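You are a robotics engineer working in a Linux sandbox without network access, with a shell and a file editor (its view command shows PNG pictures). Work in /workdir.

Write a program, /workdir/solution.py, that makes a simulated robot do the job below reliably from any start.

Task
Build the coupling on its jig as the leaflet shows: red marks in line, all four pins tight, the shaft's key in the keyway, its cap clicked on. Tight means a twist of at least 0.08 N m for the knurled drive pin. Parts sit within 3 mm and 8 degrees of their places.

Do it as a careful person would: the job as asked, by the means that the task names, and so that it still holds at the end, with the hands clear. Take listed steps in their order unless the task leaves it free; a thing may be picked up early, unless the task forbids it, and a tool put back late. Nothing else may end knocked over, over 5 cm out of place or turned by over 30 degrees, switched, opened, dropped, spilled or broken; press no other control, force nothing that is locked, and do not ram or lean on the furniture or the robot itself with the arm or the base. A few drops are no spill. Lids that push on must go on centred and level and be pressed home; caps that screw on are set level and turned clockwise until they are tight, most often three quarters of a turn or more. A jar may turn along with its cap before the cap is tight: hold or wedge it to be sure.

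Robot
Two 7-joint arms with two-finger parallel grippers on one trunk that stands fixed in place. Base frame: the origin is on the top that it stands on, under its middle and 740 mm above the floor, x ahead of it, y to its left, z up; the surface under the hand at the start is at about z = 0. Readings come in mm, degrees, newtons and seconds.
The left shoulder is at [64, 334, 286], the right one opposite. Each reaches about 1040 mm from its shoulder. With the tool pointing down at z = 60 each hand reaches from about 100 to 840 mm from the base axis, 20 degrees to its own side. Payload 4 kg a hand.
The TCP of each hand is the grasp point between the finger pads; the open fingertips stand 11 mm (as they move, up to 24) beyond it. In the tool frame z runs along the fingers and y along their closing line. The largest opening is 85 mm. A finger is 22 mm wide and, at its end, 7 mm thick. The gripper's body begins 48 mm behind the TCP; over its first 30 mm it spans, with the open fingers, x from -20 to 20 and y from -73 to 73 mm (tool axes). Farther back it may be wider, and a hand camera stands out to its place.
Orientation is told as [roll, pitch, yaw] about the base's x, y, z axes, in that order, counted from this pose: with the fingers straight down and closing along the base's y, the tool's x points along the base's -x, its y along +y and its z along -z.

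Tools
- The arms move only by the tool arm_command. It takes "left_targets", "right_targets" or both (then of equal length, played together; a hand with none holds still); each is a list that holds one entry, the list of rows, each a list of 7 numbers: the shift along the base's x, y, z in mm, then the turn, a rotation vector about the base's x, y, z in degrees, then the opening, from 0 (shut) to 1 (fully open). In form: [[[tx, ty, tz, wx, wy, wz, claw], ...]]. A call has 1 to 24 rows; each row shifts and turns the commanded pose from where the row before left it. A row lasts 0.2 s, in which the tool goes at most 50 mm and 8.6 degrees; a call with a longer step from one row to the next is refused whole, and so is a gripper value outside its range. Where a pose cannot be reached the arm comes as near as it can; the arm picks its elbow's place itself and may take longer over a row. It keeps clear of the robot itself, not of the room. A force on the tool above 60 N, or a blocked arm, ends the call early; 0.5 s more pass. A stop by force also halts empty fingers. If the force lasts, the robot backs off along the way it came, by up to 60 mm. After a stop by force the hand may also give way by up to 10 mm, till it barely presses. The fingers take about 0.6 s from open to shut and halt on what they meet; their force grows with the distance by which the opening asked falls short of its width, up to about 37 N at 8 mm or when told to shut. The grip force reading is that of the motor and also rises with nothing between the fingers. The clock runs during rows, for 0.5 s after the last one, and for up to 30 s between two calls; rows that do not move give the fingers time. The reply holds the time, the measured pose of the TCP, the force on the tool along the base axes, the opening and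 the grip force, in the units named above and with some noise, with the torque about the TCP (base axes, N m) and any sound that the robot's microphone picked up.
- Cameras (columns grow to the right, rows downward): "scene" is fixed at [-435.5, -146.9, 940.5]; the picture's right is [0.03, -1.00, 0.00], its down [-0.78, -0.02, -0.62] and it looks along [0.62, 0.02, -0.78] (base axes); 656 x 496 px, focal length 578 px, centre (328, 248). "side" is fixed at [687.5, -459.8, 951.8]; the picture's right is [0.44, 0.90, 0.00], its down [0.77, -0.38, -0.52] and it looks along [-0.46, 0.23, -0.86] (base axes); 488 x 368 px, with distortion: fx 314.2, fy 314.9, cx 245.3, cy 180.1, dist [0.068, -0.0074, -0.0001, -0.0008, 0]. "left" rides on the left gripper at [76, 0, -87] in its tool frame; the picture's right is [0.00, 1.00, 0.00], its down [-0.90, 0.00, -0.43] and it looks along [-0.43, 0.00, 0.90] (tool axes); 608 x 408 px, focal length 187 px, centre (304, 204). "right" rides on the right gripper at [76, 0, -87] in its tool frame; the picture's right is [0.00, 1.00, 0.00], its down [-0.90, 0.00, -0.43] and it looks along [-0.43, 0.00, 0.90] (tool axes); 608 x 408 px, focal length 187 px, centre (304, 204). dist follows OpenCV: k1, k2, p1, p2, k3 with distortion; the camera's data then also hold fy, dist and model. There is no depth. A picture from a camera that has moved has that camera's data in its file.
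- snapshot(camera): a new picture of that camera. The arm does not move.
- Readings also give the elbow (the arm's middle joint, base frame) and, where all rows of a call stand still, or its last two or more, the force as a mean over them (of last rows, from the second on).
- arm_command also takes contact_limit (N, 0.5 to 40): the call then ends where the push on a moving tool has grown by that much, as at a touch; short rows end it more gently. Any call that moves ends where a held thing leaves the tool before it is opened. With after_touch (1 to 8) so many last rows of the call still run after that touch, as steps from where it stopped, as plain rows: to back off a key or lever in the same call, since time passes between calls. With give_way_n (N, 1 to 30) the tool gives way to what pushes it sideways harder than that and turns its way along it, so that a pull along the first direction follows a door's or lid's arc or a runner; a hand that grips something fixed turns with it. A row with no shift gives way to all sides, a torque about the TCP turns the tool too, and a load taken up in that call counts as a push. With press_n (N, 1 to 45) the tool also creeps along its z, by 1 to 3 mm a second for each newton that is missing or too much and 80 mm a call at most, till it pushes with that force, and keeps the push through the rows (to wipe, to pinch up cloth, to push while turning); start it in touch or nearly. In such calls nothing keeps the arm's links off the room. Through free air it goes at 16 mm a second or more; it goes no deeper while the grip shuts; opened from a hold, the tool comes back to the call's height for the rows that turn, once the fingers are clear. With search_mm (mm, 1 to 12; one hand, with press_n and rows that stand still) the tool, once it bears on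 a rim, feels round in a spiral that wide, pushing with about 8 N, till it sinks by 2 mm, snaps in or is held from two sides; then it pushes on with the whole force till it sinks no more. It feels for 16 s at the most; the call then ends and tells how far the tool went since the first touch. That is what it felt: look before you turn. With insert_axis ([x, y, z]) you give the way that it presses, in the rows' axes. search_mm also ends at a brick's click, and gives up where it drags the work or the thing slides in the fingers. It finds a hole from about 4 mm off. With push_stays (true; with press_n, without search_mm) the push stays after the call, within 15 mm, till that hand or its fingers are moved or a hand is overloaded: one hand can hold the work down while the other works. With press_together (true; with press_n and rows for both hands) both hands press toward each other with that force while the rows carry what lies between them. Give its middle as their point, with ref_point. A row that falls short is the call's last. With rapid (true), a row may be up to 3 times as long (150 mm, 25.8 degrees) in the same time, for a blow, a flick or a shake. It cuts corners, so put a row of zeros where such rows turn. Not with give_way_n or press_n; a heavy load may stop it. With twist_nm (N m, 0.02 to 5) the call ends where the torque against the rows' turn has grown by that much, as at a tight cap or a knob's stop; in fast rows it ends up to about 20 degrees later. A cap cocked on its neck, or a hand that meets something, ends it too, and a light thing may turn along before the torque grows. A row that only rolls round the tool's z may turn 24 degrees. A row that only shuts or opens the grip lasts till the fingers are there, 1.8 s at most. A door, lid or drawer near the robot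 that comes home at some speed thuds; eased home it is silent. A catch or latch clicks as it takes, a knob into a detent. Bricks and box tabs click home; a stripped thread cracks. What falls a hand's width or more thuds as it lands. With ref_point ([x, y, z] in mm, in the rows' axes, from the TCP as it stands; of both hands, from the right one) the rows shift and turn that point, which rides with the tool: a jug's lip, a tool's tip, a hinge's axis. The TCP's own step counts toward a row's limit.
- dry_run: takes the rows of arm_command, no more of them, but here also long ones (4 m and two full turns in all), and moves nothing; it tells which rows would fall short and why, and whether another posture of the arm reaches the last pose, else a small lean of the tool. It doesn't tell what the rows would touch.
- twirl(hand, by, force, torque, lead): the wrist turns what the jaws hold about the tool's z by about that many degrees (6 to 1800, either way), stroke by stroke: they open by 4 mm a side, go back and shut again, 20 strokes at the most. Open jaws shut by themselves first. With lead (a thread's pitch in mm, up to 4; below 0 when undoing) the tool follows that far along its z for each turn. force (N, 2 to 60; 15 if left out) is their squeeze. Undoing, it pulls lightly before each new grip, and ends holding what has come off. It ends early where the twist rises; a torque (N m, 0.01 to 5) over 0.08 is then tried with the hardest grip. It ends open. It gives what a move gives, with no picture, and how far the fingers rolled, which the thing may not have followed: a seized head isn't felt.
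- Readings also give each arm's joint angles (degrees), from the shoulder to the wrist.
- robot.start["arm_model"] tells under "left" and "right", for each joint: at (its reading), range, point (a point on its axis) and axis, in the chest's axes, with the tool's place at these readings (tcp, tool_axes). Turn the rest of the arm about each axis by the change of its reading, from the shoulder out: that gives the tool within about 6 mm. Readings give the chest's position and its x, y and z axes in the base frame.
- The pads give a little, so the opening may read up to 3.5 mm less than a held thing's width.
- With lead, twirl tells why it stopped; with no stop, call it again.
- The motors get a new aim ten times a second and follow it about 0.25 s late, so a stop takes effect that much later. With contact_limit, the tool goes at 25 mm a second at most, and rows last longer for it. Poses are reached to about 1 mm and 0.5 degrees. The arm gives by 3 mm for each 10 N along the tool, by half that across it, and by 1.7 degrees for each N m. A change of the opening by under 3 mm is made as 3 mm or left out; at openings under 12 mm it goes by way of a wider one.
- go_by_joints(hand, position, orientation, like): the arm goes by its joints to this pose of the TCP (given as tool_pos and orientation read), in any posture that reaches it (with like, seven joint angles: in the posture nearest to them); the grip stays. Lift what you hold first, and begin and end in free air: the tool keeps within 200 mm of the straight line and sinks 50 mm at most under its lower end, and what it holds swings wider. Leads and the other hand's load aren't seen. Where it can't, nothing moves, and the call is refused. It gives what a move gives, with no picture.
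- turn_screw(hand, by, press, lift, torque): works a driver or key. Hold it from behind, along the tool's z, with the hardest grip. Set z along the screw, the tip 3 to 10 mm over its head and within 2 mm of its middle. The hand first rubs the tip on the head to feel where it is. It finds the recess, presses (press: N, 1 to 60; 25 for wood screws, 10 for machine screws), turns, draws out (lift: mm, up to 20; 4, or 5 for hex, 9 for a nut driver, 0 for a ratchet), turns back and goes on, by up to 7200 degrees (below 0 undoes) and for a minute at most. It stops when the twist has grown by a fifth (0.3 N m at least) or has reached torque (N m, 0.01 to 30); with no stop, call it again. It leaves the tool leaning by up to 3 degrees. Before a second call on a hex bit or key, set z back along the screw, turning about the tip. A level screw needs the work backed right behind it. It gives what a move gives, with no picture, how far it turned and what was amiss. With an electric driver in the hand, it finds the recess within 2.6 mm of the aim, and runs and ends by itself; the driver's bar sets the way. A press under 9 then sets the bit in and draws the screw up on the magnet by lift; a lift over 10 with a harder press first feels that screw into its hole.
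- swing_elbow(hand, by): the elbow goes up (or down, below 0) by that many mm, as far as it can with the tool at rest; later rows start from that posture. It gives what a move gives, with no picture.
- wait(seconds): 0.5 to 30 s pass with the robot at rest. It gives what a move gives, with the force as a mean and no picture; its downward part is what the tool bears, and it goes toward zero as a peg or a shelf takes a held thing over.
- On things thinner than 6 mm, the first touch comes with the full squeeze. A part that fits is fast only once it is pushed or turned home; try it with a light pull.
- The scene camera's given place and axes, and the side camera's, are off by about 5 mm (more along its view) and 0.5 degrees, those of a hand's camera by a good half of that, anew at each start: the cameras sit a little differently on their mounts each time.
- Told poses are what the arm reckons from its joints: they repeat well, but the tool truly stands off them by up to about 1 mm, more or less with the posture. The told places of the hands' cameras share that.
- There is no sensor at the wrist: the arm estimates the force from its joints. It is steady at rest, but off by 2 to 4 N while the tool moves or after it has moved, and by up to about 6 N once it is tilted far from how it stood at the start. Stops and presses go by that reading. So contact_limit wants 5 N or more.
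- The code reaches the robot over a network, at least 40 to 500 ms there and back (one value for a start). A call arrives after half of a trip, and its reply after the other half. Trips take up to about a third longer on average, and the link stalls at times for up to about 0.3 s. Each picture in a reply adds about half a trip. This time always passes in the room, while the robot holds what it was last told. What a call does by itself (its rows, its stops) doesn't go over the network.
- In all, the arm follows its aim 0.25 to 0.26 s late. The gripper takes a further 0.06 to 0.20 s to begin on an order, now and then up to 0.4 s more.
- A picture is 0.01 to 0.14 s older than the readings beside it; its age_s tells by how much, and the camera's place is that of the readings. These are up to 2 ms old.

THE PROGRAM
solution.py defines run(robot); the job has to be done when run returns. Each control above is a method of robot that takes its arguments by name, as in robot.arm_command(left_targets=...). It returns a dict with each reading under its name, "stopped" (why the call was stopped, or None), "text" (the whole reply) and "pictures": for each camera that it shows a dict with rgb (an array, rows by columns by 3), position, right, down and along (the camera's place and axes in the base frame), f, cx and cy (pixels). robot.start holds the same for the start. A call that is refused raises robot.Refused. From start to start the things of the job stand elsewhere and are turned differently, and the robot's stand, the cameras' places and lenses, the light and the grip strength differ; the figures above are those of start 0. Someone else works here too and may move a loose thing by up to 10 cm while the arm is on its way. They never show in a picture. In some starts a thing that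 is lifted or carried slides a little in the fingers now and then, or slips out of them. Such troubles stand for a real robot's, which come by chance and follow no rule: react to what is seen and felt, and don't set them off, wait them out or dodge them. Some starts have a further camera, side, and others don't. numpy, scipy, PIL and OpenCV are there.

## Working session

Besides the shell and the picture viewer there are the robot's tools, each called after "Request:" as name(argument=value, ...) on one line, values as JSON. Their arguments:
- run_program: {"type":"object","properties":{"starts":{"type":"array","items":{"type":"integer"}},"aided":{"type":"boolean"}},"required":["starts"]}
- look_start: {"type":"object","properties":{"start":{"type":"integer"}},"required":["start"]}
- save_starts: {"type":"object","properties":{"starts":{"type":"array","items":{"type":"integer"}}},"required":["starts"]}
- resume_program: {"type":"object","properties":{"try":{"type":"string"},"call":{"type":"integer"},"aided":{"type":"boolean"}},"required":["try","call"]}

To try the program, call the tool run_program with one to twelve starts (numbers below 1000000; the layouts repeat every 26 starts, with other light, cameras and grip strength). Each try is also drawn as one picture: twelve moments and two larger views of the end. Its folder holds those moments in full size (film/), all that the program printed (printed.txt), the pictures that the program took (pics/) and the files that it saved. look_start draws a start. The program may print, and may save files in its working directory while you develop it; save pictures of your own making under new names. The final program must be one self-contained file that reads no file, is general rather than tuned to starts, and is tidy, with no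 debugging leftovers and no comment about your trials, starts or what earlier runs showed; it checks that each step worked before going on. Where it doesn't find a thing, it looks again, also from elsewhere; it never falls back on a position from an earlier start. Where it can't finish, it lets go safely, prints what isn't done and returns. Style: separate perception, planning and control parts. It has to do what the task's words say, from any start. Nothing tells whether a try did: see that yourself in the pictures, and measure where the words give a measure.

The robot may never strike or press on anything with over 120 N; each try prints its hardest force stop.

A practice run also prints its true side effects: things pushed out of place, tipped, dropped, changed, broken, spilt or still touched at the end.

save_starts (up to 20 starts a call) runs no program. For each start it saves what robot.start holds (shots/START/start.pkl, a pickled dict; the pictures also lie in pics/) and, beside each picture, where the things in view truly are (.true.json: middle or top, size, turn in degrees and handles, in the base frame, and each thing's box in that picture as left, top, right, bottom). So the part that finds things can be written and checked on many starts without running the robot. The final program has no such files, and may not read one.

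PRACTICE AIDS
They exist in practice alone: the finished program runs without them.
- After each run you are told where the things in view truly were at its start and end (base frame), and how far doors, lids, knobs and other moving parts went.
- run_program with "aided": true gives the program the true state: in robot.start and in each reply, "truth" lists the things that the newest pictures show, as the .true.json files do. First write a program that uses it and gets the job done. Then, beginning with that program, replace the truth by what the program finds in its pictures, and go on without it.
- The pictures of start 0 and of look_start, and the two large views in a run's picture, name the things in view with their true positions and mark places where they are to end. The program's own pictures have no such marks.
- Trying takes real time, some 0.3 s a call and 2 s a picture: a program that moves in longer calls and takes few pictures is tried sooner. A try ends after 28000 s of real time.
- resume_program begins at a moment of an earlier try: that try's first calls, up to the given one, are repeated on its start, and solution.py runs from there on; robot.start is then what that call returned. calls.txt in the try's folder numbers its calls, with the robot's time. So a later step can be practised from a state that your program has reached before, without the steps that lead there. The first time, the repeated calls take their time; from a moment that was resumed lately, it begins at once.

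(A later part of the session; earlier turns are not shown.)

```bash
cd /workdir; cat runs/009_start0/printed.txt | cut -c1-330
```

```text
right calibration [-2.6 -0.3 -3.3] [ 0.08 -0.08  0.11] [ 260.4 -191.6] -134.7 0.7435448577680526 7
left calibration [4.5 0.5 6.4] [-0.09  0.41  0.18] [ 261.6 -191. ] -134.9 0.815028901734104 7
bush left [ 495.82 -204.22   12.  ]
  refined 0.79 [ 0.36 -0.26  0.  ]
      settle [ 0.28  0.02 -0.17] [ 0.3 -0.1  0.3]
      settle [0.48 0.02 0.13] [-0.2  0.4 -0.2]
      settle [ 0.28 -0.08 -0.17] [ 0.3 -0.1 -0.2]
   down 176.9 None [495.8, -204.3, 38.7] [2.2, -1.1, -0.8] [0.45, 0.11, 0.03] 42.0 0.0 []
      settle [ 0.38 -0.18 -0.37] [-0.2 -0.1 -0.2]
      settle [-0.42  0.32  0.23] [ 0.3 -0.1 -0.2]
      settle [0.18 0.52 0.23] [-0.2  0.4  0.3]
   shut 182.4 None [496.3, -204.0, 38.5] [1.4, -0.5, -0.2] [0.15, 0.03, -0.24] 21.5 37.0 []
   lifted 184.4 None [496.0, -204.4, 108.1] [1.9, 0.0, -2.5] [0.21, 0.05, 0.01] 21.5 36.8 []
   hover 187.5 None [261.1, -234.9, 142.8] [2.0, -1.8, -0.7] [0.39, 0.21, -0.05] 21.5 36.7 []
  jig 0.7969543147208121 [-0.04 -0.02  0.  ]
      settle [ 0.03 -0.02 -0.1 ] [ 0.11  0.34 -0.22]
      settle [-0.17  0.08  0.1 ] [-0.46 -0.23 -0.22]
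      settle [-0.17  0.08 -0.1 ] [ 0.15 -0.17  0.28]
   in 196.3 None [261.8, -234.5, 88.2] [1.8, -1.0, -0.9] [0.25, 0.06, -0.03] 21.5 37.1 []
  foot z -12.601996573078836 [0.7  0.21]
   search 196.3 None [261.8, -234.5, 88.2] [1.8, -1.0, -0.9] [0.25, 0.06, -0.03] 21.5 37.1 []
  foot z -12.601996573078836 [0.7  0.21]
   shut 201.5 None [261.1, -234.7, 138.3] [1.8, -0.1, -2.0] [0.32, 0.0, -0.12] 0.0 29.6 []
   touch 206.9 stopped in row 15 (left hand): the force on the tool changed by as much as was asked; the commanded pose now lies on the row's line, as far along as the tool got [261.3, -235.0, 94.1] [2.3, -0.6, 0.4] [0.37, 0.34, -0.04] 0.0 30.0 ["stopped in row 15 (left hand): the force on the tool changed by as much as was aske
  top 7.466912343301118
   press 209.6 None [261.3, -235.0, 94.0] [-1.3, 9.8, 24.8] [0.62, 0.38, -0.05] 0.0 26.6 []
  top 7.366912343301124
bush left [ 177.71 -278.27   12.  ]
  refined 0.76 [0.61 0.66 0.  ]
      settle [-0.27 -0.61  0.13] [ 0.05 -0.13 -0.3 ]
      settle [-0.27  0.59 -0.07] [0.02 0.32 0.2 ]
      settle [ 0.73 -0.31 -0.27] [ 0.05 -0.13 -0.3 ]
   down 229.7 None [177.7, -276.8, 38.0] [2.2, -1.4, -0.5] [0.38, 0.22, 0.06] 42.5 0.1 []
      settle [ 0.63 -0.81  0.33] [ 0.05 -0.13  0.2 ]
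      settle [-0.17  0.09  0.33] [ 0.06  0.41 -0.3 ]
      settle [-0.37  0.19  0.43] [-0.48 -0.12  0.2 ]
   shut 235.3 None [177.9, -277.5, 38.3] [2.3, -0.9, -0.5] [0.27, 0.22, 0.0] 22.0 36.4 []
   lifted 237.2 None [178.7, -277.6, 108.8] [0.8, -2.0, -1.0] [0.47, -0.02, -0.19] 22.0 36.7 []
   hover 243.5 None [305.5, -190.8, 142.9] [2.5, -1.7, -1.9] [0.42, 0.26, 0.12] 22.0 36.8 []
  jig 0.7894736842105263 [0.12 0.05 0.  ]
      settle [-0.1   0.01  0.3 ] [ 0.04 -0.09 -0.12]
      settle [ 0.    0.11 -0.3 ] [0.02 0.22 0.18]
      settle [0.1  0.11 0.1 ] [0.02 0.22 0.18]
   in 252.4 None [305.3, -190.1, 89.3] [1.3, -1.3, -0.4] [0.29, 0.31, 0.07] 22.0 37.0 []
  foot z -11.297164526637268 [0.15 0.28]
   search 252.4 None [305.3, -190.1, 89.3] [1.3, -1.3, -0.4] [0.29, 0.31, 0.07] 22.0 37.0 []
  foot z -11.297164526637268 [0.15 0.28]
   shut 257.5 None [305.1, -189.8, 138.9] [2.5, -1.5, -0.9] [0.36, 0.38, 0.0] 0.0 29.7 []
   touch 262.9 stopped in row 16 (left hand): the force on the tool changed by as much as was asked; the commanded pose now lies on the row's line, as far along as the tool got [306.1, -190.6, 94.1] [0.7, -0.9, 1.2] [0.39, 0.08, -0.17] 0.0 29.6 ["stopped in row 16 (left hand): the force on the tool changed by as much as was aske
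  top 7.466912343301118
   press 265.6 None [306.2, -190.7, 94.1] [-3.3, 7.9, 24.8] [0.66, 0.2, -0.16] 0.0 26.9 []
  top 7.466912343301118
bush left [  99.7  -235.99   12.  ]
  refined 0.7 [0.83 1.18 0.  ]
      settle [0.03 0.19 0.13] [ 0.09  0.04 -0.02]
   down 281.9 None [104.7, -233.5, 39.6] [0.7, -2.0, 0.4] [0.34, -0.03, -0.25] 42.5 0.2 []
      settle [-0.03  0.4   0.49] [ 0.05  0.13 -0.02]
      settle [ 0.47 -0.8  -0.51] [-0.19 -0.3   0.06]
      settle [-0.53  1.    0.39] [-0.11  0.28  0.  ]
   shut 287.4 None [105.0, -233.1, 40.2] [2.7, -0.2, -0.5] [-0.01, 0.21, -0.28] 21.2 36.8 []
   lifted 289.4 None [104.2, -232.8, 110.2] [0.9, -0.9, -3.1] [0.23, 0.13, -0.12] 21.2 36.5 []
   hover 297.9 None [261.9, -151.4, 144.2] [2.0, -1.8, -3.2] [0.5, 0.2, 0.16] 21.2 36.4 []
  jig 0.7322834645669292 [-0.12  0.34  0.  ]
      settle [-0.04  0.35 -0.38] [-0.16 -0.32 -0.08]
      settle [ 0.06  0.45 -0.38] [-0.13  0.18 -0.08]
      settle [0.06 0.05 0.72] [ 0.01 -0.1   0.26]
   in 306.6 None [262.1, -150.8, 90.7] [5.2, -1.8, 0.7] [0.03, 0.14, 0.06] 21.2 37.1 []
  foot z -11.824504843610626 [0.56 0.4 ]
   search 306.6 None [262.1, -150.8, 90.7] [5.2, -1.8, 0.7] [0.03, 0.14, 0.06] 21.2 37.1 []
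  foot z -11.824504843610626 [0.56 0.4 ]
   shut 311.7 None [262.2, -161.2, 139.4] [2.1, -1.3, -1.3] [0.39, 0.17, -0.02] 0.0 26.1 []
   touch 317.0 stopped in row 14 (left hand): the force on the tool changed by as much as was asked; the commanded pose now lies on the row's line, as far along as the tool got [261.3, -146.7, 94.1] [2.1, -1.2, 0.4] [0.43, 0.29, -0.01] 0.0 26.6 ["stopped in row 14 (left hand): the force on the tool changed by as much as was aske
  top 7.466912343301118
   press 319.8 None [261.3, -146.8, 94.0] [-1.1, 5.8, 24.4] [0.64, 0.36, -0.03] 0.0 26.8 []
  top 7.366912343301124
bush right [ 473.6  -379.84   12.  ]
  refined 0.7326732673267327 [ 0.31 -0.5   0.  ]
      settle [0.34 0.11 0.23] [-0.33  0.29  0.44]
      settle [0.24 0.01 0.23] [ 0.14 -0.24 -0.14]
      settle [-0.16  0.11 -0.17] [ 0.17  0.26 -0.14]
   down 346.0 None [472.3, -384.8, 40.1] [0.2, 0.5, -2.3] [-0.14, -0.1, 0.18] 42.0 0.0 []
      settle [ 0.45  0.14 -0.01] [0.15 0.16 0.34]
      settle [-0.75 -0.06 -0.01] [ 0.15  0.16 -0.16]
      settle [ 0.25  0.14 -0.21] [ 0.12 -0.34 -0.16]
   shut 351.6 None [472.8, -384.3, 39.7] [1.9, 2.1, -1.7] [-0.36, 0.12, 0.09] 21.5 36.9 []
   lifted 353.5 None [472.9, -384.7, 110.9] [3.6, 0.2, -1.9] [-0.17, 0.37, -0.12] 21.5 36.7 []
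   hover 359.5 None [221.6, -190.3, 144.4] [3.1, 1.9, -3.5] [-0.34, 0.51, 0.0] 21.5 36.6 []
  jig 0.918552036199095 [-1.31 -0.27  0.  ]
      settle [-0.19 -0.23  0.23] [ 0.05 -0.19 -0.32]
      settle [-0.29 -0.23  0.13] [ 0.03 -0.1   0.28]
      settle [-0.29 -0.23  0.23] [ 0.03 -0.1   0.18]
   in 367.3 stopped in row 5 (right hand): the force on the tool changed by as much as was asked; the commanded pose now lies on the row's line, as far along as the tool got [219.5, -190.9, 102.2] [0.4, 0.3, -0.2] [-0.08, -0.08, -0.18] 21.2 36.7 ["stopped in row 5 (right hand): the force on the tool changed by as much as was ask
  foot z 0.15277715313070672 [-0.27 -0.36]
   search 372.4 stopped in row 8 (right hand): it sank and bears again, or is held from two sides; the commanded pose is now the measured one [222.3, -190.2, 87.3] [1.8, -0.2, -0.2] [0.02, 0.13, -0.01] 21.2 37.2 ['the right tool went since the first touch: [2.5, 0.5, -14.6]', 'stopped in row 8 (right hand): it sank and bears aga
  foot z -14.819601221278354 [3.36 0.71]
   shut 377.4 None [231.1, -187.2, 136.5] [1.8, 1.2, -3.2] [-0.27, 0.18, -0.3] 0.0 26.0 []
   touch 382.6 stopped in row 14 (right hand): the force on the tool changed by as much as was asked; the commanded pose now lies on the row's line, as far along as the tool got [215.4, -192.3, 93.6] [1.2, 1.9, 0.8] [-0.34, 0.06, 0.03] 0.0 26.7 ["stopped in row 14 (right hand): the force on the tool changed by as much as was ask
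  top 6.966912343301118
   press 385.4 None [215.7, -192.7, 93.5] [-2.5, -5.1, 28.5] [-0.22, 0.12, 0.12] 0.0 26.7 []
  top 6.866912343301124
spigot left [  11.58 -179.74   17.  ]
  refined 0.7325581395348837 [-0.81  0.09  0.  ]
      settle [-0.63 -0.45 -0.68] [ 0.01 -0.1   0.  ]
      settle [-0.43 -0.35  0.42] [0.05 0.41 0.  ]
      settle [ 0.37 -0.05 -0.28] [ 0.01 -0.1   0.  ]
   down 411.9 None [11.1, -180.0, 43.0] [1.5, -1.3, 0.4] [0.23, 0.16, 0.08] 40.0 0.1 []
      settle [-0.33  0.35  0.42] [ 0.01 -0.1   0.  ]
      settle [-0.33  0.45  0.22] [ 0.01 -0.1   0.  ]
      settle [-0.23 -0.25  0.32] [ 0.01 -0.1   0.  ]
   shut 417.5 None [10.3, -179.3, 44.0] [2.4, -1.8, -1.9] [0.37, 0.32, 0.01] 20.0 37.5 []
   lifted 419.5 None [10.9, -180.5, 113.3] [2.2, -2.0, -2.8] [0.35, 0.34, -0.1] 20.0 36.9 []
   hover 423.7 None [262.1, -191.0, 147.4] [0.1, -1.5, -1.9] [0.11, 0.1, -0.09] 20.0 37.2 []
  jig 0.75 [-0.13  0.07  0.  ]
      settle [ 0.83 -0.31 -0.3 ] [-0.1   0.2  -0.32]
      settle [-0.17 -0.31 -0.3 ] [-0.1   0.2   0.18]
      settle [-0.27  0.79  0.  ] [-0.02 -0.36  0.08]
   in 432.9 None [261.1, -191.5, 90.1] [2.4, -4.3, -1.2] [0.12, 0.31, 0.05] 20.0 37.0 []
  foot z -16.2011049848078 [ 0.09 -0.79]
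   search 432.9 None [261.1, -191.5, 90.1] [2.4, -4.3, -1.2] [0.12, 0.31, 0.05] 20.0 37.0 []
  foot z -16.2011049848078 [ 0.09 -0.79]
   shut 437.8 None [260.5, -191.1, 139.0] [0.8, -1.2, -2.7] [0.4, 0.0, 0.02] 0.0 29.7 []
   touch 442.2 stopped in row 11 (left hand): the force on the tool changed by as much as was asked; the commanded pose now lies on the row's line, as far along as the tool got [261.3, -190.6, 104.2] [1.1, -1.0, -1.5] [0.32, 0.03, -0.05] 0.0 27.0 ["stopped in row 11 (left hand): the force on the tool changed by as much as was as
  top 17.566912343301126
   press 444.9 None [261.8, -191.4, 104.2] [-1.7, 9.0, 26.3] [0.58, 0.13, -0.1] 0.0 26.7 []
  top 17.566912343301126
```

```bash
cd /workdir && ls -la . src tmp runs && wc -l src/*.py && cat src/10_geometry.py src/20_things.py
```

```text
.:
total 112
drwxr-xr-x  8 agent agent  4096 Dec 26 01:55 .
drwxr-xr-x 22 root  root   4096 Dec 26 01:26 ..
-rwxr-xr-x  1 agent agent    97 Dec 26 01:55 build.sh
drwxr-xr-x  2 agent agent  4096 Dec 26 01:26 pics
drwxr-xr-x 16 agent agent  4096 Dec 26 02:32 runs
drwxr-xr-x 27 agent agent  4096 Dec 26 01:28 shots
-rw-r--r--  1 agent agent 72623 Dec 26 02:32 solution.py
drwxr-xr-x  2 agent agent  4096 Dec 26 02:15 src
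drwxr-xr-x  3 agent agent  4096 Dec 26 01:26 start0
drwxr-xr-x  2 agent agent  4096 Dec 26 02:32 tmp
-rw-r--r--  1 agent agent  1894 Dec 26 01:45 util.py

runs:
total 64
drwxr-xr-x 16 agent agent 4096 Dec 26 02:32 .
drwxr-xr-x  8 agent agent 4096 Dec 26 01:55 ..
drwxr-xr-x  4 agent agent 4096 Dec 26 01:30 003_start0
drwxr-xr-x  4 agent agent 4096 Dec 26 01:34 004_start0
drwxr-xr-x  4 agent agent 4096 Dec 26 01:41 005_start0
drwxr-xr-x  4 agent agent 4096 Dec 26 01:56 006_start0
drwxr-xr-x  4 agent agent 4096 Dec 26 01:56 006_start14
drwxr-xr-x  4 agent agent 4096 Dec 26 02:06 007_start0
drwxr-xr-x  4 agent agent 4096 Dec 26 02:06 007_start14
drwxr-xr-x  4 agent agent 4096 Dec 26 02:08 008_start17
drwxr-xr-x  4 agent agent 4096 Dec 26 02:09 008_start22
drwxr-xr-x  4 agent agent 4096 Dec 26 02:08 008_start24
drwxr-xr-x  4 agent agent 4096 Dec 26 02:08 008_start3
drwxr-xr-x  4 agent agent 4096 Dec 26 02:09 008_start6
drwxr-xr-x  4 agent agent 4096 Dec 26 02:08 008_start9
drwxr-xr-x  4 agent agent 4096 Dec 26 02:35 009_start0

src:
total 92
drwxr-xr-x 2 agent agent  4096 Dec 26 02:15 .
drwxr-xr-x 8 agent agent  4096 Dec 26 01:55 ..
-rw-r--r-- 1 agent agent  2697 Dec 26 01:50 10_geometry.py
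-rw-r--r-- 1 agent agent  3625 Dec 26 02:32 20_things.py
-rw-r--r-- 1 agent agent 10291 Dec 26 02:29 30_vision.py
-rw-r--r-- 1 agent agent  6161 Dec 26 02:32 35_edges.py
-rw-r--r-- 1 agent agent  6443 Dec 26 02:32 36_parts.py
-rw-r--r-- 1 agent agent  9367 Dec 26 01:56 40_arm.py
-rw-r--r-- 1 agent agent 14508 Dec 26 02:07 50_plan.py
-rw-r--r-- 1 agent agent  7090 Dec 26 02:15 55_grasp.py
-rw-r--r-- 1 agent agent  5030 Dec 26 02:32 60_control.py
-rw-r--r-- 1 agent agent  3759 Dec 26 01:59 70_look.py

tmp:
total 14260
drwxr-xr-x 2 agent agent    4096 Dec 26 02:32 .
drwxr-xr-x 8 agent agent    4096 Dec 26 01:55 ..
-rw-r--r-- 1 agent agent  998400 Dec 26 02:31 a.png
-rw-r--r-- 1 agent agent 1064927 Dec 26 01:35 b.png
-rw-r--r-- 1 agent agent    3180 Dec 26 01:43 ba.py
-rw-r--r-- 1 agent agent     240 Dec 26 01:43 cal0.npy
-rw-r--r-- 1 agent agent    1220 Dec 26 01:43 col.py
-rw-r--r-- 1 agent agent    2312 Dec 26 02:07 collect.py
-rw-r--r-- 1 agent agent     384 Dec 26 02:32 dbg.py
-rw-r--r-- 1 agent agent    1251 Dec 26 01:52 dist.py
-rw-r--r-- 1 agent agent     667 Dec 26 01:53 dist2.py
-rw-r--r-- 1 agent agent    3268 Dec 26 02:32 exp1.py
-rw-r--r-- 1 agent agent    2569 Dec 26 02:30 fake.py
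-rw-r--r-- 1 agent agent     457 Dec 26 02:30 fix0.pkl
-rw-r--r-- 1 agent agent     457 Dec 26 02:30 fix14.pkl
-rw-r--r-- 1 agent agent     457 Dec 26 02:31 fix17.pkl
-rw-r--r-- 1 agent agent     457 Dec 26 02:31 fix22.pkl
-rw-r--r-- 1 agent agent     457 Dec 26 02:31 fix24.pkl
-rw-r--r-- 1 agent agent     457 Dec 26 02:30 fix3.pkl
-rw-r--r-- 1 agent agent     457 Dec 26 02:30 fix6.pkl
-rw-r--r-- 1 agent agent     457 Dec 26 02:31 fix9.pkl
-rw-r--r-- 1 agent agent    1064 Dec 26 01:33 fk.py
-rw-r--r-- 1 agent agent    8528 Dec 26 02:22 jigs.pkl
-rw-r--r-- 1 agent agent     228 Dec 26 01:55 lib.py
-rw-r--r-- 1 agent agent 2946591 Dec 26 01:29 m0.png
-rw-r--r-- 1 agent agent 3022546 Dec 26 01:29 m1.png
-rw-r--r-- 1 agent agent 2887702 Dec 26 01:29 m2.png
-rw-r--r-- 1 agent agent 2977746 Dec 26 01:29 m3.png
-rw-r--r-- 1 agent agent  531647 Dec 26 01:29 m4.png
-rw-r--r-- 1 agent agent    2359 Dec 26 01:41 mini.py
-rw-r--r-- 1 agent agent    3033 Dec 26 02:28 o1.txt
-rw-r--r-- 1 agent agent    2779 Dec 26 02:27 o2.txt
-rw-r--r-- 1 agent agent    7302 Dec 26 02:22 ph.pkl
-rw-r--r-- 1 agent agent    1840 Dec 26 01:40 t1.py
-rw-r--r-- 1 agent agent    1238 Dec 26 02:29 t10.py
-rw-r--r-- 1 agent agent    2174 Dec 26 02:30 t11.py
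-rw-r--r-- 1 agent agent    1395 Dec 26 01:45 t2.py
-rw-r--r-- 1 agent agent     618 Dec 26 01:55 t3.py
-rw-r--r-- 1 agent agent     648 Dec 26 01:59 t4.py
-rw-r--r-- 1 agent agent     753 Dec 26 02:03 t5.py
-rw-r--r-- 1 agent agent     879 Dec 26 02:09 t6.py
-rw-r--r-- 1 agent agent    1530 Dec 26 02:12 t7.py
-rw-r--r-- 1 agent agent    1412 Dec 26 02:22 t8.py
-rw-r--r-- 1 agent agent    1008 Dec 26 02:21 t9.py
   91 src/10_geometry.py
   95 src/20_things.py
  196 src/30_vision.py
  126 src/35_edges.py
  115 src/36_parts.py
  182 src/40_arm.py
  264 src/50_plan.py
  142 src/55_grasp.py
  111 src/60_control.py
   70 src/70_look.py
 1392 total
import itertools
from dataclasses import dataclass, field

import cv2
import numpy as np
from scipy.optimize import least_squares
from scipy.spatial.transform import Rotation

# ======================================================================================
# Geometry helpers (mm and degrees; a pose is a 4 x 4 matrix)
# ======================================================================================

UP = np.array([0.0, 0.0, 1.0])
TOOL_DOWN = np.diag([-1.0, 1.0, -1.0])
SIDES = ("left", "right")


def other_side(side):
    return SIDES[side == SIDES[0]]


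def unit(v):
    v = np.asarray(v, float)
    return v / np.maximum(np.linalg.norm(v, axis=-1, keepdims=True), 1e-9)


def wrap(angle):
    return (angle + 180.0) % 360.0 - 180.0


def direction(azimuth):
    a = np.radians(azimuth)
    return np.stack([np.cos(a), np.sin(a), np.zeros_like(a)], -1)


def azimuth_of(v):
    return np.degrees(np.arctan2(v[..., 1], v[..., 0]))


def spin(axis, angle):
    """Rotation matrices about the coordinate axis with that index."""
    a = np.radians(np.asarray(angle, float))
    i, j = (axis + 1) % 3, (axis + 2) % 3
    m = np.zeros(a.shape + (3, 3))
    m[..., axis, axis] = 1.0
    m[..., i, i] = m[..., j, j] = np.cos(a)
    m[..., j, i] = np.sin(a)
    m[..., i, j] = -np.sin(a)
    return m


def make_pose(position=(0, 0, 0), axes=np.eye(3)):
    position = np.asarray(position, float)
    pose = np.zeros(np.broadcast_shapes(position.shape[:-1], axes.shape[:-2]) + (4, 4))
    pose[..., :3, :3], pose[..., :3, 3], pose[..., 3, 3] = axes, position, 1.0
    return pose


def upright(position, yaw=0.0):
    return make_pose(position, spin(2, yaw))


def tool_pose(position, heading, lean=0.0):
    """Jaws level, the hand camera toward the heading, the fingers leaning that way too."""
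    return make_pose(position, spin(2, np.asarray(heading) + 180.0) @ spin(1, lean) @ TOOL_DOWN)


def shifted(pose, shift):
    return make_pose(pose[..., :3, 3] + shift, pose[..., :3, :3])


def backed_off(pose, distance):
    return shifted(pose, -distance * pose[..., :3, 2])


def apply(pose, points):
    """Points (n x 3) in the frame of each pose, told in the frame that the poses are in."""
    return np.asarray(points, float) @ np.swapaxes(pose[..., :3, :3], -1, -2) + pose[..., None, :3, 3]


def turn_between(start, end):
    return Rotation.from_matrix(end[:3, :3] @ start[:3, :3].T).as_rotvec(degrees=True)


def circle(radius, z=0.0, count=24, centre=(0.0, 0.0)):
    return radius * direction(np.arange(count) * 360.0 / count) + [centre[0], centre[1], z]


def grid(*axes):
    return np.stack(np.meshgrid(*axes, indexing="ij"), -1).reshape(-1, len(axes)).astype(float)


# ======================================================================================
# The work station and the parts
# ======================================================================================

# The jig's frame: origin on the bench under the fixed flange, x toward its red mark.
JIG_TOP = 62.3
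FLANGE_RADIUS = 60.0
FLANGE_PLATE = 12.0
HUB_RADIUS = 20.3
HOLES = 44.0 * direction(np.array([45.0, 135.0, 225.0, 315.0]))
JIG_PLATE = (0.0, 0.0, 124.0, 156.0, 10.0)  # middle x and y, then the size along x, y and z
RACKS = ((55.0, 210.0, 36.0, 176.0, 26.0), (56.0, -201.0, 44.0, 120.0, 15.0))
LEAFLET = (420.0, 193.0, 265.0)  # its frame has x toward the reader

STOCK_DEPTH, STOCK_HEIGHT = 240.0, 135.0  # the strip along the back wall, where boxes stand


@dataclass(frozen=True)
class Kind:
    """A turned part. Its frame has z along its axis from the end that goes in first, x toward its key or mark."""
    name: str
    count: int
    profile: tuple  # cylinders as (radius, from z, to z)
    mouths: tuple = ()  # the rims of its holes as (radius, z, x, y)
    bevel: float = 0.0  # how much smaller its rims look
    grip_radius: float = 0.0
    grip_from: float = 0.0  # how far down the fingertips reach when it is taken from above
    keyed: bool = False

    @property
    def length(self):
        return self.profile[-1][2]

    @property
    def radius(self):
        return max(radius for radius, _, _ in self.profile)


def bolt_circle(radius, z):
    return tuple((radius, z, x, y) for x, y, _ in HOLES)


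JIG = Kind("jig", 1, ((FLANGE_RADIUS, JIG_TOP - 0.5, JIG_TOP),), (*bolt_circle(11.6, JIG_TOP), (10.4, JIG_TOP, 0, 0)))
BUSH = Kind("bush", 4, ((11.0, 0.0, 24.0),), ((5.35, 24.0, 0, 0),), 0.2, 11.0, 14.0)
SPIGOT = Kind("spigot", 1, ((10.0, 0.0, 34.0),), (), 0.4, 10.0, 19.0)
SPACER = Kind("spacer", 1, ((21.0, 0.0, 10.0),), ((10.5, 10.0, 0, 0),), 0.4, 21.0, 2.0)
FLANGE = Kind("flange", 1, ((FLANGE_RADIUS, 0.0, FLANGE_PLATE), (HUB_RADIUS, FLANGE_PLATE, 30.0)),
              (*bolt_circle(6.3, FLANGE_PLATE), (10.1, 30.0, 0, 0)), 0.0, HUB_RADIUS, 15.0, True)
PIN = Kind("pin", 4, ((5.0, 0.0, 24.0), (6.0, 24.0, 36.0), (8.5, 36.0, 60.0)), (), 0.3, 8.5, 46.0)
SHAFT = Kind("shaft", 1, ((10.0, 0.0, 76.0),), (), 0.4, 10.0, 50.0, True)
CAP = Kind("cap", 1, ((12.5, 0.0, 18.0),), (), 0.1, 12.5, 4.0)
KINDS = (FLANGE, SPACER, CAP, BUSH, PIN, SHAFT, SPIGOT)


@dataclass(eq=False)
class Part:
    kind: Kind
    pose: np.ndarray
    fitted: bool = False

    @property
    def middle(self):
        return self.point(self.kind.length / 2)

    @property
    def lying(self):
        return abs(self.pose[2, 2]) < 0.7

    def point(self, along):
        return self.pose[:3, 3] + along * self.pose[:3, 2]


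@dataclass
class Station:
    """What is known of the bench."""
    jig: np.ndarray = None
    leaflet: np.ndarray = None
    wall: float = None
    parts: list = field(default_factory=list)

    def loose(self, kind=None):
        return [part for part in self.parts if not part.fitted and kind in (None, part.kind)]

    def leaflet_corners(self, margin):
        width, depth, height = LEAFLET
        corners = np.vstack([grid([-depth / 2, depth / 2 + margin], [-1, 1], [0]),
                             grid([-depth / 2, margin - depth / 2], [-1, 1], [height + margin])])
        return apply(self.leaflet, corners * [1, width / 2 + margin, 1])


def lying_pose(foot, heading, rise=0.0):
    """A part on its side whose axis points to the heading, rising by that angle; its x points up."""
    return make_pose(foot, spin(2, np.asarray(heading) + 180.0) @ spin(1, rise - 90.0))
```

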